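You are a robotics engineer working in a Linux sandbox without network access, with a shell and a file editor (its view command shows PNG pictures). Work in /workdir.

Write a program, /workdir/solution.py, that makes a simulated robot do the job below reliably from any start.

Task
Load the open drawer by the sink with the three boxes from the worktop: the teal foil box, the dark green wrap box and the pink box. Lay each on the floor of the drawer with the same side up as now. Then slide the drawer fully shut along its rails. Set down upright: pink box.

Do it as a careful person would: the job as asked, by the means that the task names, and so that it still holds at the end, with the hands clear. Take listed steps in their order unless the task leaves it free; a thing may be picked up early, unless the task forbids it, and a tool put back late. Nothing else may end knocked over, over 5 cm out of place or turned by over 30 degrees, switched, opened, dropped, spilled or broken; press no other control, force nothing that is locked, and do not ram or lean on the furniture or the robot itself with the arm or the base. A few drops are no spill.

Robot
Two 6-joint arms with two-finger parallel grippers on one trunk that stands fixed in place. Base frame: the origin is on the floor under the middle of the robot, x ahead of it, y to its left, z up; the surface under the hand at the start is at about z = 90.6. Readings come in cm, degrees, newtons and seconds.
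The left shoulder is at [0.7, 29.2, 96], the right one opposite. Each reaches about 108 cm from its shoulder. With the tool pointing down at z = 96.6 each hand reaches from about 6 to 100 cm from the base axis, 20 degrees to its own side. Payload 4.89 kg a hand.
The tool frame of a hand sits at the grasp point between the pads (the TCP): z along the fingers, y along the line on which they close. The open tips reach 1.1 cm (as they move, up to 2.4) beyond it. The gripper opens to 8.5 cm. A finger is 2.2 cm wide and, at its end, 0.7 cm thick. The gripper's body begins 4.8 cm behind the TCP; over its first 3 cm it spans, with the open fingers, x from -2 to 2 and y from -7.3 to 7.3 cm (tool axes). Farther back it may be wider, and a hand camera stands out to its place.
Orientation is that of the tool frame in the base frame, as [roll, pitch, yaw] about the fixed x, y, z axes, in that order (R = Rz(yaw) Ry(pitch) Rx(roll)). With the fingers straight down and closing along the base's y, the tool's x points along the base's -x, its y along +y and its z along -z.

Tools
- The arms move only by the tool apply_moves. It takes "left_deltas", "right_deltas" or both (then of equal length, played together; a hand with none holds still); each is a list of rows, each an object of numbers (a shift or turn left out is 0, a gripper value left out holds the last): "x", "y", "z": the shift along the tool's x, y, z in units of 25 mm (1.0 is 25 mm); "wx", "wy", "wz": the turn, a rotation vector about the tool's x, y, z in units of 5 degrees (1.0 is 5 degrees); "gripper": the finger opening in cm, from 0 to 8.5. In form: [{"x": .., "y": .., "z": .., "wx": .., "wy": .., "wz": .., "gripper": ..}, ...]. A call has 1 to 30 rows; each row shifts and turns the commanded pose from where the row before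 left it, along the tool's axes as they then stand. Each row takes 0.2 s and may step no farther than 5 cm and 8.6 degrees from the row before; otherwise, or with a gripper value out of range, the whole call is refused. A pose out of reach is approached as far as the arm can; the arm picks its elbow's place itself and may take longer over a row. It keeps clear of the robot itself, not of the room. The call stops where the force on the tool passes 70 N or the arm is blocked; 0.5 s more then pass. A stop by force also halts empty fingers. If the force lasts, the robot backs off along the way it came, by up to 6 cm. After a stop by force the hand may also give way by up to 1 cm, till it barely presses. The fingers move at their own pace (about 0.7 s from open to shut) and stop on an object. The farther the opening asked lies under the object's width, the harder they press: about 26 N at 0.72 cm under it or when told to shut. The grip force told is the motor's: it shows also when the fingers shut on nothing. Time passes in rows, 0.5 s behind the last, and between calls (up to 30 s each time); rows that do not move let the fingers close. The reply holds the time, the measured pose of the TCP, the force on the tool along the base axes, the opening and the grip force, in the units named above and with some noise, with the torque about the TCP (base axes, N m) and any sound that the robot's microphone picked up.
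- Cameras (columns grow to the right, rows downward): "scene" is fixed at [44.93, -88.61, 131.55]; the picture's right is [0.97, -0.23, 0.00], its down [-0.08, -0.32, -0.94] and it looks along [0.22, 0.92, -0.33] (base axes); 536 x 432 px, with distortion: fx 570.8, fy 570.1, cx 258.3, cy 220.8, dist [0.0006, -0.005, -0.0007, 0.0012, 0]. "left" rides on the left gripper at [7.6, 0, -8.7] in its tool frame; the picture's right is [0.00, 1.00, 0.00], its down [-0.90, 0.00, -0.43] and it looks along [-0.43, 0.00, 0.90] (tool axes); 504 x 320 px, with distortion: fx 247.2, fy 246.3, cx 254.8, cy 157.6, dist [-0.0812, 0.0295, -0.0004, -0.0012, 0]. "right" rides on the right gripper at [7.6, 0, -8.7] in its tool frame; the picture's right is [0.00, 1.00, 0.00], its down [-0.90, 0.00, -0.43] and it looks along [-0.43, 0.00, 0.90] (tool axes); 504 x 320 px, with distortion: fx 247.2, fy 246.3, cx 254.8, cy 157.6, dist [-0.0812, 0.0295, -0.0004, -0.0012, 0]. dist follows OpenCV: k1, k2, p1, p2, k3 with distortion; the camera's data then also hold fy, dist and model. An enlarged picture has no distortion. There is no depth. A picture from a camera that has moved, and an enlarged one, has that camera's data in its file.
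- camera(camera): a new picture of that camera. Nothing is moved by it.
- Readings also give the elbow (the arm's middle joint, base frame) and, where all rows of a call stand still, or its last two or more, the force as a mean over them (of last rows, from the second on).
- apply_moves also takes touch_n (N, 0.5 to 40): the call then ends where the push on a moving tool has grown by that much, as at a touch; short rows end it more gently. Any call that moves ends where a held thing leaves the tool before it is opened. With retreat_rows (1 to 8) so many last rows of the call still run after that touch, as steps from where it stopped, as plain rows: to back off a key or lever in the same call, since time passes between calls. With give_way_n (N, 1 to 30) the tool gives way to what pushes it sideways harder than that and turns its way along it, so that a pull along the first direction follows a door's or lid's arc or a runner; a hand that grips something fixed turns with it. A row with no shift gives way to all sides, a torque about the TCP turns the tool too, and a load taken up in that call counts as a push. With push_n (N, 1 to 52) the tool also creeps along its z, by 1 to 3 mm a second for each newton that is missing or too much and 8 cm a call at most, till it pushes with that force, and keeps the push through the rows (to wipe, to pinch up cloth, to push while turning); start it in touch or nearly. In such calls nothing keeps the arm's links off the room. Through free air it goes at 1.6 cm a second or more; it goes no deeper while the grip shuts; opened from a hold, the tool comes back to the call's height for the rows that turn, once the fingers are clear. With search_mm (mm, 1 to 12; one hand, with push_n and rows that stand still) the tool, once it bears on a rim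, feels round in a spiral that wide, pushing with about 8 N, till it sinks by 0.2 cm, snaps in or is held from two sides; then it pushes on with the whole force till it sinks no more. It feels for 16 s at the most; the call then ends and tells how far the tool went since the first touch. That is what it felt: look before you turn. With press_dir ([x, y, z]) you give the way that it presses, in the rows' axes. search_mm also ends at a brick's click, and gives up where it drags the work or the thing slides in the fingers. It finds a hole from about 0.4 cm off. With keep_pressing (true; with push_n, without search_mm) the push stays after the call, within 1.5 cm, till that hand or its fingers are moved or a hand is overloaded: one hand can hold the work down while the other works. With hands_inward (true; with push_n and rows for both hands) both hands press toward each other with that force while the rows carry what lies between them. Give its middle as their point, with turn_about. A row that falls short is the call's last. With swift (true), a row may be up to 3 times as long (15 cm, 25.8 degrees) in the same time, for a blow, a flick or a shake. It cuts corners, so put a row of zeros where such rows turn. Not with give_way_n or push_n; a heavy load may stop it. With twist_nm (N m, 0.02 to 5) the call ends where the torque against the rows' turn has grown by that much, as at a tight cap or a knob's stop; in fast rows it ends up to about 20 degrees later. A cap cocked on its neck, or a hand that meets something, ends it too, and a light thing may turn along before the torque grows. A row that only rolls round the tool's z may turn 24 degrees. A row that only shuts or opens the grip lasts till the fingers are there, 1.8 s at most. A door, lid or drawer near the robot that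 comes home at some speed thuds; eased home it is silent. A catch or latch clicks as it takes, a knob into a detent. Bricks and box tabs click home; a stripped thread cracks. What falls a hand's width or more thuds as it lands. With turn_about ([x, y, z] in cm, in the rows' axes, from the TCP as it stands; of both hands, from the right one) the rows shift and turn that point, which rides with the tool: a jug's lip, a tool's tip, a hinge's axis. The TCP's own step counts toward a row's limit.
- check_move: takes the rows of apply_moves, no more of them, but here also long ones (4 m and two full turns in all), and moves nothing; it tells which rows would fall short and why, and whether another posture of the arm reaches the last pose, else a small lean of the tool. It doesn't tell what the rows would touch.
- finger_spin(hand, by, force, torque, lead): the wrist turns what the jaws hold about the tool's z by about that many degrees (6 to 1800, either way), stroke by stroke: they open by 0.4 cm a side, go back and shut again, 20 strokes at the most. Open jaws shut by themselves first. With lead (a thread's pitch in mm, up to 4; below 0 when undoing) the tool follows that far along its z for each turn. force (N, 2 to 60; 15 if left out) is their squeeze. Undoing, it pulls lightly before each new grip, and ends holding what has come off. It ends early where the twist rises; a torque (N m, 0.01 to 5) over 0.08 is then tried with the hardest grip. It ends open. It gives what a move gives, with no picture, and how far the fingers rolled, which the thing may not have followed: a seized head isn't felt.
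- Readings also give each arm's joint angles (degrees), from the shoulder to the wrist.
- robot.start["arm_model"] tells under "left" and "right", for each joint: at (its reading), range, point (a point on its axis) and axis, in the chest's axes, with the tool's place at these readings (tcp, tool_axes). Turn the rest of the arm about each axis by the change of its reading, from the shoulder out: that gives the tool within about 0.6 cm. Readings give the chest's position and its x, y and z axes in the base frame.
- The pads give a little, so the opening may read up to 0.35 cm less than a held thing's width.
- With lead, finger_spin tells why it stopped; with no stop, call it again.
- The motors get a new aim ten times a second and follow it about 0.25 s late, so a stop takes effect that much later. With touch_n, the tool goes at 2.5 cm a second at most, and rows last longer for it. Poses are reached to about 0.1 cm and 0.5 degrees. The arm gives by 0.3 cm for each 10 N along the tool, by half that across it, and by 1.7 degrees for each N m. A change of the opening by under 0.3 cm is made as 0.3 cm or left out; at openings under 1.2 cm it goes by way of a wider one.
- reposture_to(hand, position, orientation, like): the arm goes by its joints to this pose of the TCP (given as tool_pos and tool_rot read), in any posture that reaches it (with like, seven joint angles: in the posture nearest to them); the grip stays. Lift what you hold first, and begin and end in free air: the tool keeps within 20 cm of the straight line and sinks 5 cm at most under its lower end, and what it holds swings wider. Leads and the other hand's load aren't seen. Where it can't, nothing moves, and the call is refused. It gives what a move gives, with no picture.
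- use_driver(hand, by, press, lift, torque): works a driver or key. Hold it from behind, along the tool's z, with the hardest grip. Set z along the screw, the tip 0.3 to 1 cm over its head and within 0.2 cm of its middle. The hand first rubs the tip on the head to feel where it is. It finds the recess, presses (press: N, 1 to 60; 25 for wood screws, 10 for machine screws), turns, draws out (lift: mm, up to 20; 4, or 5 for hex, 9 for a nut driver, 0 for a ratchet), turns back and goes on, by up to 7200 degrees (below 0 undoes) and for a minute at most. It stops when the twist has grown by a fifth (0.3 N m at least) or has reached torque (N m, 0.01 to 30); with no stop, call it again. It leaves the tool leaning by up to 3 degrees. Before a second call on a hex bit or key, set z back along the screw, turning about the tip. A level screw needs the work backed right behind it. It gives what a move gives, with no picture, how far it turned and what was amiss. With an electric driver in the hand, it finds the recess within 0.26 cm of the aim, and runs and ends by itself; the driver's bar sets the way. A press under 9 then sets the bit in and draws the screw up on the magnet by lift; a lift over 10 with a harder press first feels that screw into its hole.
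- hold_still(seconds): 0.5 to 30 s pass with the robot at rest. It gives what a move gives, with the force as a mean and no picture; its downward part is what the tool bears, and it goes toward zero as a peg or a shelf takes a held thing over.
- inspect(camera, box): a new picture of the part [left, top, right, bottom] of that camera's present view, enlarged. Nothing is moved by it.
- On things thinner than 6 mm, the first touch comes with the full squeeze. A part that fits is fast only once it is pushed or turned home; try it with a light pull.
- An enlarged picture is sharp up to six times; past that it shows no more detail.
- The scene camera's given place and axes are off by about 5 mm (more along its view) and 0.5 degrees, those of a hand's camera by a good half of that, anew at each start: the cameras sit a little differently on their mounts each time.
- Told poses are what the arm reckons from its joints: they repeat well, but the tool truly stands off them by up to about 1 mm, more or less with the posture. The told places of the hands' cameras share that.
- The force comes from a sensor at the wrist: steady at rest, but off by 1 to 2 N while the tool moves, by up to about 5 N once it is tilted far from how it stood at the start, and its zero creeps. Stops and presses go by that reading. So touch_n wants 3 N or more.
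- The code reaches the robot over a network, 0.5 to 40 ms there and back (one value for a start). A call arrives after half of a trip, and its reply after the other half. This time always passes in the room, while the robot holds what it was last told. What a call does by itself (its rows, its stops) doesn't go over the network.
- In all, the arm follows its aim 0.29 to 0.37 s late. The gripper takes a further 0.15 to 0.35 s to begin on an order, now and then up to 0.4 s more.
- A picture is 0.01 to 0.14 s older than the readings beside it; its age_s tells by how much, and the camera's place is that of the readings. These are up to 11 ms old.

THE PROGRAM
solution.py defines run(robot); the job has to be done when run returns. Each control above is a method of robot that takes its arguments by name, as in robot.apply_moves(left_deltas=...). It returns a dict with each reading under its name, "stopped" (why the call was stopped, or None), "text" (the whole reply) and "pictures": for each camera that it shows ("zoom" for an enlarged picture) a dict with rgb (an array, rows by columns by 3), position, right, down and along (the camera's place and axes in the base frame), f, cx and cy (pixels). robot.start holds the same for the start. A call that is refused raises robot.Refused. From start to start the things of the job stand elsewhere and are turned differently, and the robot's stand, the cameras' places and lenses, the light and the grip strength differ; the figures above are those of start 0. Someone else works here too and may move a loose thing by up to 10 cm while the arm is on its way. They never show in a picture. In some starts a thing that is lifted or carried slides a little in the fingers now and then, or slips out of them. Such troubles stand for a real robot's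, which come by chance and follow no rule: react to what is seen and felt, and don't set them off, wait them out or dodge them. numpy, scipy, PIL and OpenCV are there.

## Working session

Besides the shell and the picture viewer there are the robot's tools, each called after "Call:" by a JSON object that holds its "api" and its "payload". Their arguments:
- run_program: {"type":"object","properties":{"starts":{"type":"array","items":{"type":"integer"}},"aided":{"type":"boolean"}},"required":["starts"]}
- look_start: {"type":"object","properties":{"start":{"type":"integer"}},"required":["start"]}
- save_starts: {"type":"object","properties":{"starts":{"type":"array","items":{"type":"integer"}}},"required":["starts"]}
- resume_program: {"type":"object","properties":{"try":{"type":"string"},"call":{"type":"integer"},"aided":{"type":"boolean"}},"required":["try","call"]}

Start 0 reads:
time: 0.0
left_tool_pos: [46.14, 10.88, 117.03]
left_tool_rot: [179.9, 0.1, 180.0]
left_force: [0.0, 0.0, 0.0]
left_torque: [0.0, 0.0, 0.0]
left_finger_gap: 8.52
left_finger_force: 0.0
left_joint angles: [22.5, -0.1, 0.0, 86.1, 86.0, 90.1, 22.5]
left_elbow: [5.6, 41.4, 138.51]
right_tool_pos: [51.03, -23.15, 121.18]
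right_tool_rot: [179.9, 0.0, -180.0]
right_force: [0.0, 0.0, 0.0]
right_torque: [0.0, 0.0, 0.0]
right_finger_gap: 8.52
right_finger_force: 0.1
right_joint angles: [6.7, -2.2, 0.0, 82.1, 79.9, 89.9, 6.8]
right_elbow: [4.3, -41.51, 138.51]
chest position: [0.01, 0.0, 96.02]
chest axes: [[1.0, 0.0, 0.0], [0.0, 1.0, 0.0], [0.0, 0.0, 1.0]]
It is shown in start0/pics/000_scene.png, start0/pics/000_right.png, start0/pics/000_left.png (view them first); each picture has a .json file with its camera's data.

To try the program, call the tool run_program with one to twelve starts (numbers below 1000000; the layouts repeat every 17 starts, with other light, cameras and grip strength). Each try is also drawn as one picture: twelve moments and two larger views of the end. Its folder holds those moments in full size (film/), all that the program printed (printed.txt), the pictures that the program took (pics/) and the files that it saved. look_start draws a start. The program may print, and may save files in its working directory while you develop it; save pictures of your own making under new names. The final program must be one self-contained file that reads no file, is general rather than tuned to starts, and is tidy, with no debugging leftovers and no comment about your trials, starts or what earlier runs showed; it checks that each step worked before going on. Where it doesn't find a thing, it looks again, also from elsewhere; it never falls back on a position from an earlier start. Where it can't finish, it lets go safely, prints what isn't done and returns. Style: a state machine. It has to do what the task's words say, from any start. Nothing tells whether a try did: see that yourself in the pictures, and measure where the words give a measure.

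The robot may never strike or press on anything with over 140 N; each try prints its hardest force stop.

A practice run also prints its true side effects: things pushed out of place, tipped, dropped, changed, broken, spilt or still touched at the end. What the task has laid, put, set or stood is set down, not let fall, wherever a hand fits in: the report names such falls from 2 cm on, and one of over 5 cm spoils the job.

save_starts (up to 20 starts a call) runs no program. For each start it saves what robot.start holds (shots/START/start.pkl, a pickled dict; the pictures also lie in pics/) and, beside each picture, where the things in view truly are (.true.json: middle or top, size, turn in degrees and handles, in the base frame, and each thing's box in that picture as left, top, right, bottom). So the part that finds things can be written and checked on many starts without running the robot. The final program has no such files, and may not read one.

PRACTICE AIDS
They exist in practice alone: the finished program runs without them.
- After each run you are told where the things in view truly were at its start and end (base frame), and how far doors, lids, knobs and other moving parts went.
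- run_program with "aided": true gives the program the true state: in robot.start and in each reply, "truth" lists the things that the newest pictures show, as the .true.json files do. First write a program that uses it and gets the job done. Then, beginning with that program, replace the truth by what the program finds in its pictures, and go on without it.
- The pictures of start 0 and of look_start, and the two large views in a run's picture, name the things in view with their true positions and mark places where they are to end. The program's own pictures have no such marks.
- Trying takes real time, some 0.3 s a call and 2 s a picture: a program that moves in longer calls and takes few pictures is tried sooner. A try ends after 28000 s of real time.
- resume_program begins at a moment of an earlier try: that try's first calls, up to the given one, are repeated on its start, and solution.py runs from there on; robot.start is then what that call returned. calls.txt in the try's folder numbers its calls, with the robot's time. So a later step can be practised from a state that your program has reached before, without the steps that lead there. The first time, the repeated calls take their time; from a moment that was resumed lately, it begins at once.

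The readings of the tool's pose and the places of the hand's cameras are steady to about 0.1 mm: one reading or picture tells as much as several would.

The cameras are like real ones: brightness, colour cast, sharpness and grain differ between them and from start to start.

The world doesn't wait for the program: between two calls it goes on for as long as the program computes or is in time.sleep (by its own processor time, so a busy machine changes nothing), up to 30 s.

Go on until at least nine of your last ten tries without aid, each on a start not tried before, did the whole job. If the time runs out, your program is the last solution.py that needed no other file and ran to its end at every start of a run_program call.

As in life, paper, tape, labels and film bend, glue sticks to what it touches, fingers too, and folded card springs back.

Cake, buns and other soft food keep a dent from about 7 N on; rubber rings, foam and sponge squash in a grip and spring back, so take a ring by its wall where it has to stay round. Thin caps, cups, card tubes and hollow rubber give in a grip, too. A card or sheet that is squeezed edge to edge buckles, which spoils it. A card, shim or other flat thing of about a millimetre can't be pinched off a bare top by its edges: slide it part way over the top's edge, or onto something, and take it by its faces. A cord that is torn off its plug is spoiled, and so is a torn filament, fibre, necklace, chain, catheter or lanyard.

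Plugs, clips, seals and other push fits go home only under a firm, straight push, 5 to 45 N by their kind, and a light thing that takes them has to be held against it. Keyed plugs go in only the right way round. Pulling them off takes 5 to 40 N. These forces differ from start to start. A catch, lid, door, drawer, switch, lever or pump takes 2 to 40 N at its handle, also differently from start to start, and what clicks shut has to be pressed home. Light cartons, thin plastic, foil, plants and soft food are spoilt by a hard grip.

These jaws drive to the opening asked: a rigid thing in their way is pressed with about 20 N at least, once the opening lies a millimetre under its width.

```bash
cd /workdir; ls -laR . | head -50; cat start0/pics/*.json; nproc; free -g; python3 -c "import cv2, scipy, numpy, sys; print(cv2.__version__, scipy.__version__, numpy.__version__, sys.version)"
```

```text
.:
total 16
drwxr-xr-x  4 agent agent 4096 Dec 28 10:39 .
drwxr-xr-x 22 root  root  4096 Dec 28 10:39 ..
drwxr-xr-x  2 agent agent 4096 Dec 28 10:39 pics
drwxr-xr-x  3 agent agent 4096 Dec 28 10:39 start0

./pics:
total 8
drwxr-xr-x 2 agent agent 4096 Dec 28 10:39 .
drwxr-xr-x 4 agent agent 4096 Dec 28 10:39 ..

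./start0:
total 12
drwxr-xr-x 3 agent agent 4096 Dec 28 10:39 .
drwxr-xr-x 4 agent agent 4096 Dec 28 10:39 ..
drwxr-xr-x 2 agent agent 4096 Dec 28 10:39 pics

./start0/pics:
total 796
drwxr-xr-x 2 agent agent   4096 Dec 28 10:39 .
drwxr-xr-x 3 agent agent   4096 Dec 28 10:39 ..
-rw-r--r-- 1 agent agent    271 Jan  1  1970 000_left.json
-rw-r--r-- 1 agent agent 221194 Jan  1  1970 000_left.png
-rw-r--r-- 1 agent agent    275 Jan  1  1970 000_right.json
-rw-r--r-- 1 agent agent 252412 Jan  1  1970 000_right.png
-rw-r--r-- 1 agent agent    275 Jan  1  1970 000_scene.json
-rw-r--r-- 1 agent agent 314759 Jan  1  1970 000_scene.png
{"position": [38.49, 10.82, 125.8], "right": [0.0006, 1.0, -0.0], "down": [0.9018, -0.0005, 0.4321], "along": [0.4321, -0.0003, -0.9018], "f": 247.2, "cx": 254.8, "cy": 157.6, "fy": 246.3, "dist": [-0.0812, 0.0295, -0.0004, -0.0012, 0], "model": "radial", "age_s": 0.036}{"position": [43.38, -23.11, 129.82], "right": [0.001, 1.0, -0.0002], "down": [0.9022, -0.0009, 0.4313], "along": [0.4313, -0.0006, -0.9022], "f": 247.2, "cx": 254.8, "cy": 157.6, "fy": 246.3, "dist": [-0.0812, 0.0295, -0.0004, -0.0012, 0], "model": "radial", "age_s": 0.033}{"position": [44.93, -88.61, 131.55], "right": [0.9736, -0.2284, 0.0], "down": [-0.0752, -0.3206, -0.9442], "along": [0.2156, 0.9193, -0.3293], "f": 570.8, "cx": 258.3, "cy": 220.8, "fy": 570.1, "dist": [0.0006, -0.005, -0.0007, 0.0012, 0], "model": "radial", "age_s": 0.021}2
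               total        used        free      shared  buff/cache   available
Mem:               3           0           3           0           0           3
Swap:              0           0           0
4.12.0 1.16.1 2.3.5 3.13.15 (main, Aug  5 2026, 12:25:43) [GCC 15.3.0]
```

View /workdir/start0/pics/000_scene.png

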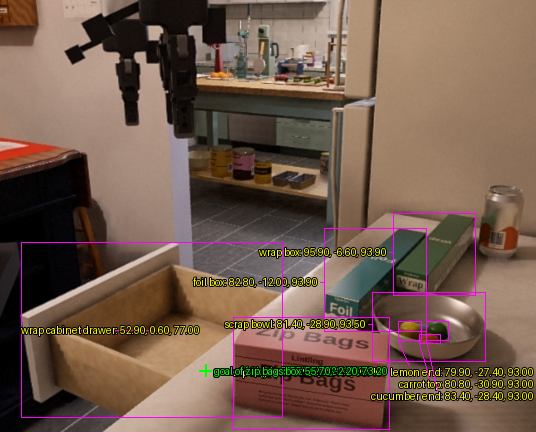

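View /workdir/start0/pics/000_left.png

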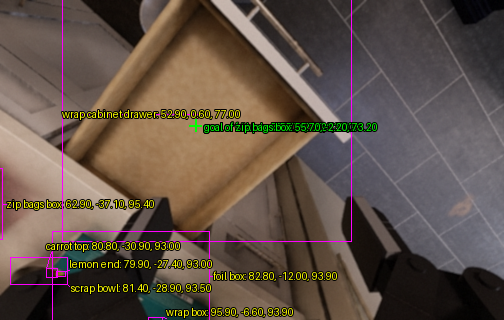

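View /workdir/start0/pics/000_right.png

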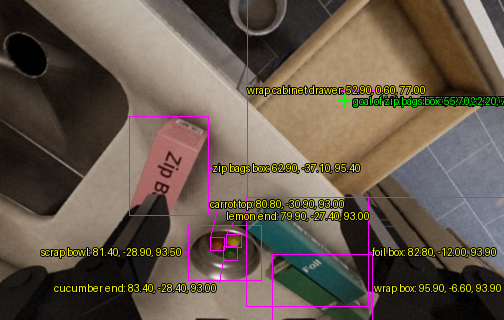

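Call:
{"api": "save_starts", "payload": {"starts": [0,1,2,3,4,5,6,7,8,9,10,11,12,13,14,15,16]}}

```text
shots/0: start.pkl, pics/000_scene.true.json, pics/000_right.true.json, pics/000_left.true.json
shots/1: start.pkl, pics/000_scene.true.json, pics/000_right.true.json, pics/000_left.true.json
shots/2: start.pkl, pics/000_scene.true.json, pics/000_right.true.json, pics/000_left.true.json
shots/3: start.pkl, pics/000_scene.true.json, pics/000_right.true.json, pics/000_left.true.json
shots/4: start.pkl, pics/000_scene.true.json, pics/000_right.true.json, pics/000_left.true.json
shots/5: start.pkl, pics/000_scene.true.json, pics/000_right.true.json, pics/000_left.true.json
shots/6: start.pkl, pics/000_scene.true.json, pics/000_right.true.json, pics/000_left.true.json
shots/7: start.pkl, pics/000_scene.true.json, pics/000_right.true.json, pics/000_left.true.json
shots/8: start.pkl, pics/000_scene.true.json, pics/000_right.true.json, pics/000_left.true.json
shots/9: start.pkl, pics/000_scene.true.json, pics/000_right.true.json, pics/000_left.true.json
shots/10: start.pkl, pics/000_scene.true.json, pics/000_right.true.json, pics/000_left.true.json
shots/11: start.pkl, pics/000_scene.true.json, pics/000_right.true.json, pics/000_left.true.json
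shots/12: start.pkl, pics/000_scene.true.json, pics/000_right.true.json, pics/000_left.true.json
shots/13: start.pkl, pics/000_scene.true.json, pics/000_right.true.json, pics/000_left.true.json
shots/14: start.pkl, pics/000_scene.true.json, pics/000_right.true.json, pics/000_left.true.json
shots/15: start.pkl, pics/000_scene.true.json, pics/000_right.true.json, pics/000_left.true.json
shots/16: start.pkl, pics/000_scene.true.json, pics/000_right.true.json, pics/000_left.true.json
```

```bash
cd /workdir; ls -R shots/0; for f in shots/0/pics/*.true.json; do echo $f; cat $f; echo; done; python3 -c "
import pickle
d=pickle.load(open('shots/0/start.pkl','rb'))
for k,v in d.items():
    if k=='pictures':
        for c,p in v.items(): print(c,{a:(b if a!='rgb' else b.shape) for a,b in p.items()})
    else: print(repr(k),repr(v))
"
```

```text
shots/0:
pics
start.pkl

shots/0/pics:
000_left.json
000_left.png
000_left.true.json
000_right.json
000_right.png
000_right.true.json
000_scene.json
000_scene.png
000_scene.true.json
shots/0/pics/000_left.true.json
{"time_s": 0.0, "things": [{"name": "foil box", "centre": [82.8, -12.0, 93.9], "size": [5.0, 31.0, 5.0], "yaw": 135.0, "tilt": 0, "foot_top_z": [91.4, 96.4], "box": [52, 231, 209, 325]}, {"name": "wrap cabinet drawer inside", "top": [55.7, -2.2, 73.2], "size": [28.8, 38.8], "yaw": -135.0}, {"name": "wrap box", "centre": [95.9, -6.6, 93.9], "size": [5.0, 31.0, 5.0], "yaw": 135.0, "tilt": 0, "foot_top_z": [91.4, 96.4], "box": [148, 317, 162, 325]}, {"name": "zip bags box", "centre": [62.9, -37.1, 95.4], "size": [16.0, 6.0, 8.0], "yaw": -28.0, "tilt": 0, "foot_top_z": [91.4, 99.4], "box": [-7, 168, 2, 239]}, {"name": "wrap cabinet drawer", "centre": [52.9, 0.6, 77.0], "handles": [[37.2, 16.4, 78.8]], "moves": "slides", "axis": [-0.71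, 0.71, 0.0], "now": 39.0, "shut_open": [0.0, 40.0], "box": [62, -9, 351, 241]}, {"name": "lemon end", "centre": [79.9, -27.4, 93.0], "size": [3.0, 3.0, 1.8], "yaw": 135.0, "tilt": 0, "foot_top_z": [92.1, 93.9], "box": [56, 271, 65, 276]}, {"name": "scrap bowl", "centre": [81.4, -28.9, 93.5], "size": [14.0, 13.6, 4.2], "yaw": 135.0, "tilt": 0, "foot_top_z": [91.4, 95.6], "box": [10, 257, 67, 284]}, {"name": "carrot top", "centre": [80.8, -30.9, 93.0], "size": [3.0, 3.0, 1.8], "yaw": 135.0, "tilt": 0, "foot_top_z": [92.1, 93.9], "box": [46, 268, 57, 277]}, {"name": "cucumber end", "centre": [83.4, -28.4, 93.0], "size": [3.0, 3.0, 1.8], "yaw": 135.0, "tilt": 0, "foot_top_z": [92.1, 93.9]}]}
shots/0/pics/000_right.true.json
{"time_s": 0.0, "things": [{"name": "foil box", "centre": [82.8, -12.0, 93.9], "size": [5.0, 31.0, 5.0], "yaw": 135.0, "tilt": 0, "foot_top_z": [91.4, 96.4], "box": [246, 197, 368, 306]}, {"name": "wrap cabinet drawer inside", "top": [55.7, -2.2, 73.2], "size": [28.8, 38.8], "yaw": -135.0}, {"name": "wrap box", "centre": [95.9, -6.6, 93.9], "size": [5.0, 31.0, 5.0], "yaw": 135.0, "tilt": 0, "foot_top_z": [91.4, 96.4], "box": [272, 254, 372, 326]}, {"name": "zip bags box", "centre": [62.9, -37.1, 95.4], "size": [16.0, 6.0, 8.0], "yaw": -28.0, "tilt": 0, "foot_top_z": [91.4, 99.4], "box": [129, 116, 208, 215]}, {"name": "wrap cabinet drawer", "centre": [52.9, 0.6, 77.0], "handles": [[37.2, 16.4, 78.8]], "moves": "slides", "axis": [-0.71, 0.71, 0.0], "now": 39.0, "shut_open": [0.0, 40.0], "box": [247, -11, 515, 197]}, {"name": "lemon end", "centre": [79.9, -27.4, 93.0], "size": [3.0, 3.0, 1.8], "yaw": 135.0, "tilt": 0, "foot_top_z": [92.1, 93.9], "box": [226, 234, 241, 247]}, {"name": "scrap bowl", "centre": [81.4, -28.9, 93.5], "size": [14.0, 13.6, 4.2], "yaw":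 135.0, "tilt": 0, "foot_top_z": [91.4, 95.6], "box": [188, 225, 261, 280]}, {"name": "carrot top", "centre": [80.8, -30.9, 93.0], "size": [3.0, 3.0, 1.8], "yaw": 135.0, "tilt": 0, "foot_top_z": [92.1, 93.9], "box": [210, 237, 224, 250]}, {"name": "cucumber end", "centre": [83.4, -28.4, 93.0], "size": [3.0, 3.0, 1.8], "yaw": 135.0, "tilt": 0, "foot_top_z": [92.1, 93.9], "box": [223, 246, 237, 260]}]}
shots/0/pics/000_scene.true.json
{"time_s": 0.0, "things": [{"name": "foil box", "centre": [82.8, -12.0, 93.9], "size": [5.0, 31.0, 5.0], "yaw": 135.0, "tilt": 0, "foot_top_z": [91.4, 96.4], "box": [324, 228, 426, 331]}, {"name": "wrap cabinet drawer inside", "top": [55.7, -2.2, 73.2], "size": [28.8, 38.8], "yaw": -135.0}, {"name": "wrap box", "centre": [95.9, -6.6, 93.9], "size": [5.0, 31.0, 5.0], "yaw": 135.0, "tilt": 0, "foot_top_z": [91.4, 96.4], "box": [393, 213, 475, 295]}, {"name": "zip bags box", "centre": [62.9, -37.1, 95.4], "size": [16.0, 6.0, 8.0], "yaw": -28.0, "tilt": 0, "foot_top_z": [91.4, 99.4], "box": [233, 317, 389, 429]}, {"name": "wrap cabinet drawer", "centre": [52.9, 0.6, 77.0], "handles": [[37.2, 16.4, 78.8]], "moves": "slides", "axis": [-0.71, 0.71, 0.0], "now": 39.0, "shut_open": [0.0, 40.0], "box": [21, 242, 282, 417]}, {"name": "lemon end", "centre": [79.9, -27.4, 93.0], "size": [3.0, 3.0, 1.8], "yaw": 135.0, "tilt": 0, "foot_top_z": [92.1, 93.9], "box": [398, 321, 421, 340]}, {"name": "scrap bowl", "centre": [81.4, -28.9, 93.5], "size": [14.0, 13.6, 4.2], "yaw": 135.0, "tilt": 0, "foot_top_z": [91.4, 95.6], "box": [372, 292, 485, 361]}, {"name": "carrot top", "centre": [80.8, -30.9, 93.0], "size": [3.0, 3.0, 1.8], "yaw": 135.0, "tilt": 0, "foot_top_z": [92.1, 93.9], "box": [419, 334, 440, 343]}, {"name": "cucumber end", "centre": [83.4, -28.4, 93.0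], "size": [3.0, 3.0, 1.8], "yaw": 135.0, "tilt": 0, "foot_top_z": [92.1, 93.9], "box": [426, 321, 448, 340]}]}
'stopped' None
'text' 'time: 0.0\nleft_tool_pos: [46.14, 10.88, 117.03]\nleft_tool_rot: [179.9, 0.1, 180.0]\nleft_force: [0.0, 0.0, 0.0]\nleft_torque: [0.0, 0.0, 0.0]\nleft_finger_gap: 8.52\nleft_finger_force: 0.0\nleft_joint angles: [22.5, -0.1, 0.0, 86.1, 86.0, 90.1, 22.5]\nleft_elbow: [5.6, 41.4, 138.51]\nright_tool_pos: [51.03, -23.15, 121.18]\nright_tool_rot: [179.9, 0.0, -180.0]\nright_force: [0.0, 0.0, 0.0]\nright_torque: [0.0, 0.0, 0.0]\nright_finger_gap: 8.52\nright_finger_force: 0.1\nright_joint angles: [6.7, -2.2, 0.0, 82.1, 79.9, 89.9, 6.8]\nright_elbow: [4.3, -41.51, 138.51]\nchest position: [0.01, 0.0, 96.02]\nchest axes: [[1.0, 0.0, 0.0], [0.0, 1.0, 0.0], [0.0, 0.0, 1.0]]'
'time' 0.0
'left_tool_pos' [46.14, 10.88, 117.03]
'left_tool_rot' [179.9, 0.1, 180.0]
'left_force' [0.0, 0.0, 0.0]
'left_torque' [0.0, 0.0, 0.0]
'left_finger_gap' 8.52
'left_finger_force' 0.0
'left_joint angles' [22.5, -0.1, 0.0, 86.1, 86.0, 90.1, 22.5]
'left_elbow' [5.6, 41.4, 138.51]
'right_tool_pos' [51.03, -23.15, 121.18]
'right_tool_rot' [179.9, 0.0, -180.0]
'right_force' [0.0, 0.0, 0.0]
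'right_torque' [0.0, 0.0, 0.0]
'right_finger_gap' 8.52
'right_finger_force' 0.1
'right_joint angles' [6.7, -2.2, 0.0, 82.1, 79.9, 89.9, 6.8]
'right_elbow' [4.3, -41.51, 138.51]
'chest position' [0.01, 0.0, 96.02]
'chest axes' [[1.0, 0.0, 0.0], [0.0, 1.0, 0.0], [0.0, 0.0, 1.0]]
scene {'position': array([ 44.93, -88.61, 131.55]), 'right': array([ 0.9736, -0.2284,  0.    ]), 'down': array([-0.0752, -0.3206, -0.9442]), 'along': array([ 0.2156,  0.9193, -0.3293]), 'f': 570.8, 'cx': 258.3, 'cy': 220.8, 'fy': 570.1, 'dist': array([ 0.0006, -0.005 , -0.0007,  0.0012,  0.    ]), 'model': 'radial', 'age_s': 0.021, 'rgb': (432, 536, 3)}
right {'position': array([ 43.38, -23.11, 129.82]), 'right': array([ 1.e-03,  1.e+00, -2.e-04]), 'down': array([ 9.022e-01, -9.000e-04,  4.313e-01]), 'along': array([ 4.313e-01, -6.000e-04, -9.022e-01]), 'f': 247.2, 'cx': 254.8, 'cy': 157.6, 'fy': 246.3, 'dist': array([-0.0812,  0.0295, -0.0004, -0.0012,  0.    ]), 'model': 'radial', 'age_s': 0.033, 'rgb': (320, 504, 3)}
left {'position': array([ 38.49,  10.82, 125.8 ]), 'right': array([ 6.e-04,  1.e+00, -0.e+00]), 'down': array([ 9.018e-01, -5.000e-04,  4.321e-01]), 'along': array([ 4.321e-01, -3.000e-04, -9.018e-01]), 'f': 247.2, 'cx': 254.8, 'cy': 157.6, 'fy': 246.3, 'dist': array([-0.0812,  0.0295, -0.0004, -0.0012,  0.    ]), 'model': 'radial', 'age_s': 0.036, 'rgb': (320, 504, 3)}
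'arm_model' {'left': {'at': [22.53, -0.15, 0.0, 86.13, 86.03, 90.09, 22.54], 'range': [[-170.0, 170.0], [-95.0, 112.0], [0.0, 0.0], [2.0, 164.0], [-66.0, 273.0], [-170.0, 170.0], [-175.0, 175.0]], 'point': [[6.0, 42.0, 0.0], [0.71, 29.25, 0.0], [0.71, 29.25, 0.0], [5.63, 41.4, 42.5], [41.75, 26.41, 45.25], [36.88, 14.68, 45.25], [46.13, 10.86, 35.26]], 'axis': [[0.0, 0.0, -1.0], [0.3832, 0.9236, 0.0], [0.0, 0.0, 0.0], [0.3832, 0.9236, 0.0], [-0.3832, -0.9236, 0.0], [0.9236, -0.3832, 0.0008], [-0.0014, -0.0012, 1.0]], 'slides': [False, False, False, False, False, False, False], 'tcp': [46.15, 10.87, 21.05], 'tool_axes': [[-1.0, 0.0, -0.0014], [0.0, 1.0, 0.0012], [0.0014, 0.0012, -1.0]]}, 'right': {'at': [6.74, -2.25, 0.0, 82.09, 79.87, 89.93, 6.77], 'range': [[-170.0, 170.0], [-95.0, 112.0], [0.0, 0.0], [2.0, 164.0], [-66.0, 273.0], [-170.0, 170.0], [-175.0, 175.0]], 'point': [[6.0, -42.0, 0.0], [4.38, -28.3, 0.0], [4.38, -28.3, 0.0], [4.26, -41.5, 42.47], [42.58, -36.97, 49.38], [41.09, -24.36, 49.38], [51.03, -23.17, 39.38]], 'axis': [[0.0, 0.0, 1.0], [-0.1174, 0.9931, 0.0], [0.0, 0.0, 0.0], [-0.1174, 0.9931, 0.0], [0.1174, -0.9931, 0.0], [-0.9931, -0.1174, -0.0004], [0.0003, 0.0012, -1.0]], 'slides': [False, False, False, False, False, False, False], 'tcp': [51.03, -23.16, 25.18], 'tool_axes': [[-1.0, 0.0005, -0.0003], [0.0005, 1.0, 0.0012], [0.0003, 0.0012, -1.0]]}}
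```

```bash
cd /workdir; cat > summ.py <<'E'
import json,pickle,sys,glob,os
ids=sys.argv[1:] or range(17)
for s in ids:
    d=pickle.load(open(f'shots/{s}/start.pkl','rb'))
    th={}
    for c in ['scene','left','right']:
        for t in json.load(open(f'shots/{s}/pics/000_{c}.true.json'))['things']:
            th.setdefault(t['name'],t)
    print('== ',s,'L',d['left_tool_pos'],d['left_tool_rot'],'R',d['right_tool_pos'],d['right_tool_rot'],'chest',d['chest position'],'cam',d['pictures']['scene']['position'], d['pictures']['scene']['rgb'].shape, d['pictures']['left']['rgb'].shape)
    for n,t in sorted(th.items()):
        if n in('lemon end','carrot top','cucumber end'): continue
        print('   ',n,{k:v for k,v in t.items() if k not in('name','box','tilt','moves')})
E
python3 summ.py
```

```text
==  0 L [46.14, 10.88, 117.03] [179.9, 0.1, 180.0] R [51.03, -23.15, 121.18] [179.9, 0.0, -180.0] chest [0.01, 0.0, 96.02] cam [ 44.93 -88.61 131.55] (432, 536, 3) (320, 504, 3)
    foil box {'centre': [82.8, -12.0, 93.9], 'size': [5.0, 31.0, 5.0], 'yaw': 135.0, 'foot_top_z': [91.4, 96.4]}
    scrap bowl {'centre': [81.4, -28.9, 93.5], 'size': [14.0, 13.6, 4.2], 'yaw': 135.0, 'foot_top_z': [91.4, 95.6]}
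    wrap box {'centre': [95.9, -6.6, 93.9], 'size': [5.0, 31.0, 5.0], 'yaw': 135.0, 'foot_top_z': [91.4, 96.4]}
    wrap cabinet drawer {'centre': [52.9, 0.6, 77.0], 'handles': [[37.2, 16.4, 78.8]], 'axis': [-0.71, 0.71, 0.0], 'now': 39.0, 'shut_open': [0.0, 40.0]}
    wrap cabinet drawer inside {'top': [55.7, -2.2, 73.2], 'size': [28.8, 38.8], 'yaw': -135.0}
    zip bags box {'centre': [62.9, -37.1, 95.4], 'size': [16.0, 6.0, 8.0], 'yaw': -28.0, 'foot_top_z': [91.4, 99.4]}
==  1 L [52.23, 20.35, 116.81] [-180.0, 0.0, 180.0] R [43.62, -18.58, 123.2] [180.0, 0.1, 180.0] chest [-0.01, 0.0, 96.01] cam [ 77.38  85.43 114.28] (432, 536, 3) (320, 504, 3)
    foil box {'centre': [82.2, -12.6, 93.9], 'size': [5.0, 31.0, 5.0], 'yaw': 135.0, 'foot_top_z': [91.4, 96.4]}
    wrap box {'centre': [95.2, -7.3, 93.9], 'size': [5.0, 31.0, 5.0], 'yaw': 135.0, 'foot_top_z': [91.4, 96.4]}
    wrap cabinet drawer {'centre': [56.5, 4.1, 77.0], 'handles': [[40.7, 19.9, 78.8]], 'axis': [-0.71, 0.71, 0.0], 'now': 39.0, 'shut_open': [0.0, 40.0]}
    wrap cabinet drawer inside {'top': [59.2, 1.4, 73.2], 'size': [28.8, 38.8], 'yaw': -135.0}
    zip bags box {'centre': [62.9, -35.3, 95.4], 'size': [16.0, 6.0, 8.0], 'yaw': -88.0, 'foot_top_z': [91.4, 99.4]}
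==  2 L [52.46, 19.84, 119.5] [-180.0, 0.0, 180.0] R [54.07, -38.31, 116.92] [180.0, 0.1, 179.9] chest [-0.02, 0.02, 96.01] cam [  1.31 -67.91 133.56] (432, 536, 3) (320, 504, 3)
    foil box {'centre': [75.4, -10.8, 93.9], 'size': [5.0, 31.0, 5.0], 'yaw': -57.0, 'foot_top_z': [91.4, 96.4]}
    scrap bowl {'centre': [76.4, -33.9, 93.5], 'size': [14.0, 13.6, 4.2], 'yaw': 135.0, 'foot_top_z': [91.4, 95.6]}
    wrap box {'centre': [90.9, -11.6, 93.9], 'size': [5.0, 31.0, 5.0], 'yaw': 135.0, 'foot_top_z': [91.4, 96.4]}
    wrap cabinet drawer {'centre': [52.9, 0.6, 77.0], 'handles': [[37.2, 16.4, 78.8]], 'axis': [-0.71, 0.71, 0.0], 'now': 39.0, 'shut_open': [0.0, 40.0]}
    wrap cabinet drawer inside {'top': [55.7, -2.2, 73.2], 'size': [28.8, 38.8], 'yaw': -135.0}
    zip bags box {'centre': [61.6, -40.2, 95.4], 'size': [16.0, 6.0, 8.0], 'yaw': 135.0, 'foot_top_z': [91.4, 99.4]}
==  3 L [37.66, 9.41, 124.92] [179.9, 0.0, -180.0] R [57.59, -37.22, 119.76] [-180.0, 0.0, -180.0] chest [-0.01, -0.01, 96.0] cam [ 78.15  76.14 126.75] (432, 536, 3) (320, 504, 3)
    foil box {'centre': [78.4, -16.3, 93.9], 'size': [5.0, 31.0, 5.0], 'yaw': 135.0, 'foot_top_z': [91.4, 96.4]}
    scrap bowl {'centre': [77.0, -33.3, 93.5], 'size': [14.0, 13.6, 4.2], 'yaw': 135.0, 'foot_top_z': [91.4, 95.6]}
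    wrap box {'centre': [91.5, -11.0, 93.9], 'size': [5.0, 31.0, 5.0], 'yaw': 135.0, 'foot_top_z': [91.4, 96.4]}
    wrap cabinet drawer {'centre': [52.9, 0.6, 77.0], 'handles': [[37.2, 16.4, 78.8]], 'axis': [-0.71, 0.71, 0.0], 'now': 39.0, 'shut_open': [0.0, 40.0]}
    wrap cabinet drawer inside {'top': [55.7, -2.2, 73.2], 'size': [28.8, 38.8], 'yaw': -135.0}
    zip bags box {'centre': [62.2, -39.7, 95.4], 'size': [16.0, 6.0, 8.0], 'yaw': 135.0, 'foot_top_z': [91.4, 99.4]}
==  4 L [46.89, 7.05, 117.36] [180.0, -0.1, -180.0] R [46.26, -31.68, 124.35] [-179.9, 0.1, -180.0] chest [0.0, 0.0, 96.0] cam [  5.17 -77.04 117.93] (432, 536, 3) (320, 504, 3)
    foil box {'centre': [79.8, -11.7, 93.9], 'size': [5.0, 31.0, 5.0], 'yaw': 142.0, 'foot_top_z': [91.4, 96.4]}
    wrap box {'centre': [96.2, -13.4, 93.9], 'size': [5.0, 31.0, 5.0], 'yaw': 135.0, 'foot_top_z': [91.4, 96.4]}
    wrap cabinet drawer {'centre': [56.5, -3.0, 77.0], 'handles': [[40.7, 12.8, 78.8]], 'axis': [-0.71, 0.71, 0.0], 'now': 39.0, 'shut_open': [0.0, 40.0]}
    wrap cabinet drawer inside {'top': [59.2, -5.7, 73.2], 'size': [28.8, 38.8], 'yaw': -135.0}
    zip bags box {'centre': [66.2, -46.0, 95.4], 'size': [16.0, 6.0, 8.0], 'yaw': -11.0, 'foot_top_z': [91.4, 99.4]}
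==  5 L [54.53, 13.07, 114.82] [-180.0, 0.0, -180.0] R [48.86, -27.43, 121.84] [-180.0, 0.1, -180.0] chest [0.0, 0.01, 96.01] cam [ 83.86  79.33 121.46] (432, 536, 3) (320, 504, 3)
    foil box {'centre': [84.1, -10.9, 93.9], 'size': [5.0, 31.0, 5.0], 'yaw': -32.0, 'foot_top_z': [91.4, 96.4]}
    wrap box {'centre': [98.9, -10.7, 93.9], 'size': [5.0, 31.0, 5.0], 'yaw': 135.0, 'foot_top_z': [91.4, 96.4]}
    wrap cabinet drawer {'centre': [60.0, 0.6, 77.0], 'handles': [[44.2, 16.4, 78.8]], 'axis': [-0.71, 0.71, 0.0], 'now': 39.0, 'shut_open': [0.0, 40.0]}
    wrap cabinet drawer inside {'top': [62.8, -2.2, 73.2], 'size': [28.8, 38.8], 'yaw': -135.0}
    zip bags box {'centre': [68.1, -37.7, 95.4], 'size': [16.0, 6.0, 8.0], 'yaw': -72.0, 'foot_top_z': [91.4, 99.4]}
==  6 L [45.21, 14.35, 122.23] [-180.0, 0.1, 180.0] R [58.8, -43.16, 115.03] [-179.9, 0.1, -179.9] chest [0.01, -0.0, 96.0] cam [ 15.02  68.2  125.26] (432, 536, 3) (320, 504, 3)
    foil box {'centre': [75.6, -11.0, 93.9], 'size': [5.0, 31.0, 5.0], 'yaw': 131.0, 'foot_top_z': [91.4, 96.4]}
    kitchen tap spout {'centre': [61.0, -82.2, 113.9], 'handles': [[53.5, -74.7, 108.7]], 'axis': [0.0, 0.0, 1.0], 'pivot': [67.0, -88.2, 100.4], 'now': 0.0, 'shut_open': [0.0, 60.0]}
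    scrap bowl {'centre': [78.1, -32.2, 93.5], 'size': [14.0, 13.6, 4.2], 'yaw': 135.0, 'foot_top_z': [91.4, 95.6]}
    wrap box {'centre': [92.6, -10.0, 93.9], 'size': [5.0, 31.0, 5.0], 'yaw': 135.0, 'foot_top_z': [91.4, 96.4]}
    wrap cabinet drawer {'centre': [52.9, 0.6, 77.0], 'handles': [[37.2, 16.4, 78.8]], 'axis': [-0.71, 0.71, 0.0], 'now': 39.0, 'shut_open': [0.0, 40.0]}
    wrap cabinet drawer inside {'top': [55.7, -2.2, 73.2], 'size': [28.8, 38.8], 'yaw': -135.0}
    zip bags box {'centre': [62.9, -40.8, 95.4], 'size': [16.0, 6.0, 8.0], 'yaw': -157.0, 'foot_top_z': [91.4, 99.4]}
==  7 L [46.13, 10.98, 120.3] [-180.0, 0.0, 180.0] R [51.32, -34.26, 115.4] [-180.0, 0.0, 180.0] chest [0.01, 0.0, 96.01] cam [ 12.95 -71.96 132.44] (432, 536, 3) (320, 504, 3)
    foil box {'centre': [81.4, -13.8, 93.9], 'size': [5.0, 31.0, 5.0], 'yaw': 129.0, 'foot_top_z': [91.4, 96.4]}
    scrap bowl {'centre': [85.0, -32.4, 93.5], 'size': [14.0, 13.6, 4.2], 'yaw': 135.0, 'foot_top_z': [91.4, 95.6]}
    wrap box {'centre': [99.5, -10.1, 93.9], 'size': [5.0, 31.0, 5.0], 'yaw': 135.0, 'foot_top_z': [91.4, 96.4]}
    wrap cabinet drawer {'centre': [60.0, 0.6, 77.0], 'handles': [[44.2, 16.4, 78.8]], 'axis': [-0.71, 0.71, 0.0], 'now': 39.0, 'shut_open': [0.0, 40.0]}
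    wrap cabinet drawer inside {'top': [62.8, -2.2, 73.2], 'size': [28.8, 38.8], 'yaw': -135.0}
    zip bags box {'centre': [68.0, -37.7, 95.4], 'size': [16.0, 6.0, 8.0], 'yaw': -37.0, 'foot_top_z': [91.4, 99.4]}
==  8 L [46.07, 11.17, 118.66] [-180.0, 0.0, -180.0] R [48.11, -28.74, 123.54] [180.0, 0.0, 180.0] chest [0.02, -0.01, 95.99] cam [ 30.58 -84.75 130.74] (432, 536, 3) (320, 504, 3)
    foil box {'centre': [79.8, -15.0, 93.9], 'size': [5.0, 31.0, 5.0], 'yaw': 135.0, 'foot_top_z': [91.4, 96.4]}
    scrap bowl {'centre': [78.3, -32.0, 93.5], 'size': [14.0, 13.6, 4.2], 'yaw': 135.0, 'foot_top_z': [91.4, 95.6]}
    wrap box {'centre': [92.8, -9.7, 93.9], 'size': [5.0, 31.0, 5.0], 'yaw': 135.0, 'foot_top_z': [91.4, 96.4]}
    wrap cabinet drawer {'centre': [52.9, 0.6, 77.0], 'handles': [[37.2, 16.4, 78.8]], 'axis': [-0.71, 0.71, 0.0], 'now': 39.0, 'shut_open': [0.0, 40.0]}
    wrap cabinet drawer inside {'top': [55.7, -2.2, 73.2], 'size': [28.8, 38.8], 'yaw': -135.0}
    zip bags box {'centre': [63.5, -38.3, 95.4], 'size': [16.0, 6.0, 8.0], 'yaw': 135.0, 'foot_top_z': [91.4, 99.4]}
==  9 L [51.92, 21.12, 114.53] [-180.0, 0.0, -179.9] R [49.57, -26.12, 114.78] [180.0, 0.0, 180.0] chest [0.0, -0.01, 95.98] cam [ 73.34  86.68 117.46] (432, 536, 3) (320, 504, 3)
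    foil box {'centre': [82.9, -4.5, 93.9], 'size': [5.0, 31.0, 5.0], 'yaw': -36.0, 'foot_top_z': [91.4, 96.4]}
    scrap bowl {'centre': [81.5, -28.8, 93.5], 'size': [14.0, 13.6, 4.2], 'yaw': 135.0, 'foot_top_z': [91.4, 95.6]}
    wrap box {'centre': [96.0, -6.5, 93.9], 'size': [5.0, 31.0, 5.0], 'yaw': 135.0, 'foot_top_z': [91.4, 96.4]}
    wrap cabinet drawer {'centre': [56.5, 4.1, 77.0], 'handles': [[40.7, 19.9, 78.8]], 'axis': [-0.71, 0.71, 0.0], 'now': 39.0, 'shut_open': [0.0, 40.0]}
    wrap cabinet drawer inside {'top': [59.2, 1.4, 73.2], 'size': [28.8, 38.8], 'yaw': -135.0}
    zip bags box {'centre': [64.4, -37.7, 95.4], 'size': [16.0, 6.0, 8.0], 'yaw': -123.0, 'foot_top_z': [91.4, 99.4]}
==  10 L [37.29, 10.58, 124.04] [-179.9, 0.0, 179.9] R [45.13, -33.17, 121.0] [179.9, 0.1, 179.9] chest [0.02, 0.01, 96.0] cam [ 14.72  62.   131.71] (432, 536, 3) (320, 504, 3)
    foil box {'centre': [77.6, -17.1, 93.9], 'size': [5.0, 31.0, 5.0], 'yaw': 135.0, 'foot_top_z': [91.4, 96.4]}
    scrap bowl {'centre': [76.2, -34.1, 93.5], 'size': [14.0, 13.6, 4.2], 'yaw': 135.0, 'foot_top_z': [91.4, 95.6]}
    wrap box {'centre': [90.7, -11.8, 93.9], 'size': [5.0, 31.0, 5.0], 'yaw': 135.0, 'foot_top_z': [91.4, 96.4]}
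    wrap cabinet drawer {'centre': [52.9, 0.6, 77.0], 'handles': [[37.2, 16.4, 78.8]], 'axis': [-0.71, 0.71, 0.0], 'now': 39.0, 'shut_open': [0.0, 40.0]}
    wrap cabinet drawer inside {'top': [55.7, -2.2, 73.2], 'size': [28.8, 38.8], 'yaw': -135.0}
    zip bags box {'centre': [61.5, -41.6, 95.4], 'size': [16.0, 6.0, 8.0], 'yaw': -16.0, 'foot_top_z': [91.4, 99.4]}
==  11 L [45.65, 12.84, 121.68] [-180.0, 0.0, 180.0] R [49.31, -26.77, 124.62] [-180.0, -0.1, 179.9] chest [-0.0, -0.0, 95.99] cam [ 18.53  68.01 125.72] (432, 536, 3) (320, 504, 3)
    foil box {'centre': [77.5, -17.3, 93.9], 'size': [5.0, 31.0, 5.0], 'yaw': 135.0, 'foot_top_z': [91.4, 96.4]}
    scrap bowl {'centre': [76.1, -34.2, 93.5], 'size': [14.0, 13.6, 4.2], 'yaw': 135.0, 'foot_top_z': [91.4, 95.6]}
    wrap box {'centre': [90.6, -12.0, 93.9], 'size': [5.0, 31.0, 5.0], 'yaw': 135.0, 'foot_top_z': [91.4, 96.4]}
    wrap cabinet drawer {'centre': [52.9, 0.6, 77.0], 'handles': [[37.2, 16.4, 78.8]], 'axis': [-0.71, 0.71, 0.0], 'now': 39.0, 'shut_open': [0.0, 40.0]}
    wrap cabinet drawer inside {'top': [55.7, -2.2, 73.2], 'size': [28.8, 38.8], 'yaw': -135.0}
    zip bags box {'centre': [60.4, -40.3, 95.4], 'size': [16.0, 6.0, 8.0], 'yaw': -15.0, 'foot_top_z': [91.4, 99.4]}
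==  12 L [46.72, 7.99, 117.91] [180.0, 0.0, -180.0] R [50.11, -24.97, 117.49] [180.0, 0.0, -179.9] chest [-0.01, 0.01, 96.02] cam [  5.45 -71.25 126.44] (432, 536, 3) (320, 504, 3)
    foil box {'centre': [86.1, -15.8, 93.9], 'size': [5.0, 31.0, 5.0], 'yaw': 135.0, 'foot_top_z': [91.4, 96.4]}
    scrap bowl {'centre': [84.6, -32.7, 93.5], 'size': [14.0, 13.6, 4.2], 'yaw': 135.0, 'foot_top_z': [91.4, 95.6]}
    wrap box {'centre': [99.1, -10.5, 93.9], 'size': [5.0, 31.0, 5.0], 'yaw': 135.0, 'foot_top_z': [91.4, 96.4]}
    wrap cabinet drawer {'centre': [60.0, 0.6, 77.0], 'handles': [[44.2, 16.4, 78.8]], 'axis': [-0.71, 0.71, 0.0], 'now': 39.0, 'shut_open': [0.0, 40.0]}
    wrap cabinet drawer inside {'top': [62.8, -2.2, 73.2], 'size': [28.8, 38.8], 'yaw': -135.0}
    zip bags box {'centre': [66.8, -41.1, 95.4], 'size': [16.0, 6.0, 8.0], 'yaw': 132.0, 'foot_top_z': [91.4, 99.4]}
==  13 L [44.48, 16.5, 122.96] [-180.0, 0.0, -180.0] R [54.32, -31.68, 118.26] [-180.0, 0.0, -179.9] chest [0.01, 0.0, 95.99] cam [ 73.95  83.01 118.99] (432, 536, 3) (320, 504, 3)
    foil box {'centre': [80.4, -14.4, 93.9], 'size': [5.0, 31.0, 5.0], 'yaw': 135.0, 'foot_top_z': [91.4, 96.4]}
    scrap bowl {'centre': [79.0, -31.3, 93.5], 'size': [14.0, 13.6, 4.2], 'yaw': 135.0, 'foot_top_z': [91.4, 95.6]}
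    wrap box {'centre': [93.5, -9.1, 93.9], 'size': [5.0, 31.0, 5.0], 'yaw': 135.0, 'foot_top_z': [91.4, 96.4]}
    wrap cabinet drawer {'centre': [52.9, 0.6, 77.0], 'handles': [[37.2, 16.4, 78.8]], 'axis': [-0.71, 0.71, 0.0], 'now': 39.0, 'shut_open': [0.0, 40.0]}
    wrap cabinet drawer inside {'top': [55.7, -2.2, 73.2], 'size': [28.8, 38.8], 'yaw': -135.0}
    zip bags box {'centre': [61.6, -40.4, 95.4], 'size': [16.0, 6.0, 8.0], 'yaw': 28.0, 'foot_top_z': [91.4, 99.4]}
==  14 L [37.29, 10.86, 124.28] [180.0, 0.0, 180.0] R [48.84, -27.37, 121.24] [180.0, -0.1, -179.9] chest [-0.0, 0.01, 96.0] cam [ 47.98  76.19 124.42] (432, 536, 3) (320, 504, 3)
    foil box {'centre': [83.4, -14.9, 93.9], 'size': [5.0, 31.0, 5.0], 'yaw': 141.0, 'foot_top_z': [91.4, 96.4]}
    scrap bowl {'centre': [80.5, -36.8, 93.5], 'size': [14.0, 13.6, 4.2], 'yaw': 135.0, 'foot_top_z': [91.4, 95.6]}
    wrap box {'centre': [95.0, -14.6, 93.9], 'size': [5.0, 31.0, 5.0], 'yaw': 135.0, 'foot_top_z': [91.4, 96.4]}
    wrap cabinet drawer {'centre': [56.5, -3.0, 77.0], 'handles': [[40.7, 12.8, 78.8]], 'axis': [-0.71, 0.71, 0.0], 'now': 39.0, 'shut_open': [0.0, 40.0]}
    wrap cabinet drawer inside {'top': [59.2, -5.7, 73.2], 'size': [28.8, 38.8], 'yaw': -135.0}
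    zip bags box {'centre': [62.1, -43.6, 95.4], 'size': [16.0, 6.0, 8.0], 'yaw': -76.0, 'foot_top_z': [91.4, 99.4]}
==  15 L [45.52, 13.12, 120.1] [-179.9, 0.0, 179.9] R [46.59, -31.21, 120.51] [-180.0, 0.0, -180.0] chest [-0.01, -0.0, 96.0] cam [ -3.4  -63.48 133.69] (432, 536, 3) (320, 504, 3)
    foil box {'centre': [79.1, -15.7, 93.9], 'size': [5.0, 31.0, 5.0], 'yaw': 135.0, 'foot_top_z': [91.4, 96.4]}
    scrap bowl {'centre': [77.6, -32.7, 93.5], 'size': [14.0, 13.6, 4.2], 'yaw': 135.0, 'foot_top_z': [91.4, 95.6]}
    wrap box {'centre': [92.1, -10.4, 93.9], 'size': [5.0, 31.0, 5.0], 'yaw': 135.0, 'foot_top_z': [91.4, 96.4]}
    wrap cabinet drawer {'centre': [52.9, 0.6, 77.0], 'handles': [[37.2, 16.4, 78.8]], 'axis': [-0.71, 0.71, 0.0], 'now': 39.0, 'shut_open': [0.0, 40.0]}
    wrap cabinet drawer inside {'top': [55.7, -2.2, 73.2], 'size': [28.8, 38.8], 'yaw': -135.0}
    zip bags box {'centre': [60.0, -38.5, 95.4], 'size': [16.0, 6.0, 8.0], 'yaw': -33.0, 'foot_top_z': [91.4, 99.4]}
==  16 L [53.79, 15.8, 116.61] [180.0, 0.1, -180.0] R [47.91, -35.16, 118.2] [180.0, 0.1, 180.0] chest [-0.01, -0.02, 96.02] cam [ 70.13  77.32 125.01] (432, 536, 3) (320, 504, 3)
    foil box {'centre': [84.9, -16.9, 93.9], 'size': [5.0, 31.0, 5.0], 'yaw': 135.0, 'foot_top_z': [91.4, 96.4]}
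    scrap bowl {'centre': [83.5, -33.9, 93.5], 'size': [14.0, 13.6, 4.2], 'yaw': 135.0, 'foot_top_z': [91.4, 95.6]}
    wrap box {'centre': [98.0, -11.6, 93.9], 'size': [5.0, 31.0, 5.0], 'yaw': 135.0, 'foot_top_z': [91.4, 96.4]}
    wrap cabinet drawer {'centre': [60.0, 0.6, 77.0], 'handles': [[44.2, 16.4, 78.8]], 'axis': [-0.71, 0.71, 0.0], 'now': 39.0, 'shut_open': [0.0, 40.0]}
    wrap cabinet drawer inside {'top': [62.8, -2.2, 73.2], 'size': [28.8, 38.8], 'yaw': -135.0}
    zip bags box {'centre': [68.3, -42.1, 95.4], 'size': [16.0, 6.0, 8.0], 'yaw': 96.0, 'foot_top_z': [91.4, 99.4]}
```

```bash
cd /workdir; cat > mont.py <<'E'
import pickle,sys,cv2,numpy as np
ids=sys.argv[2:]
rows=[]
for s in ids:
    d=pickle.load(open(f'shots/{s}/start.pkl','rb'))
    r=[]
    for c in ['scene','left','right']:
        im=d['pictures'][c]['rgb'][:,:,::-1].copy()
        h=340; im=cv2.resize(im,(int(im.shape[1]*h/im.shape[0]),h))
        cv2.putText(im,f'{s} {c}',(5,18),0,0.6,(0,255,255),2)
        r.append(im)
    r=np.hstack(r); rows.append(r)
W=max(r.shape[1] for r in rows)
cv2.imwrite(sys.argv[1],np.vstack([np.pad(r,((0,0),(0,W-r.shape[1]),(0,0))) for r in rows]))
E
mkdir -p v; python3 mont.py v/m0.png 0 1 2 3; python3 mont.py v/m1.png 4 5 6 7; python3 mont.py v/m2.png 8 9 10 11;python3 mont.py v/m3.png 12 13 14 15 16
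```

```text
(no output)
```

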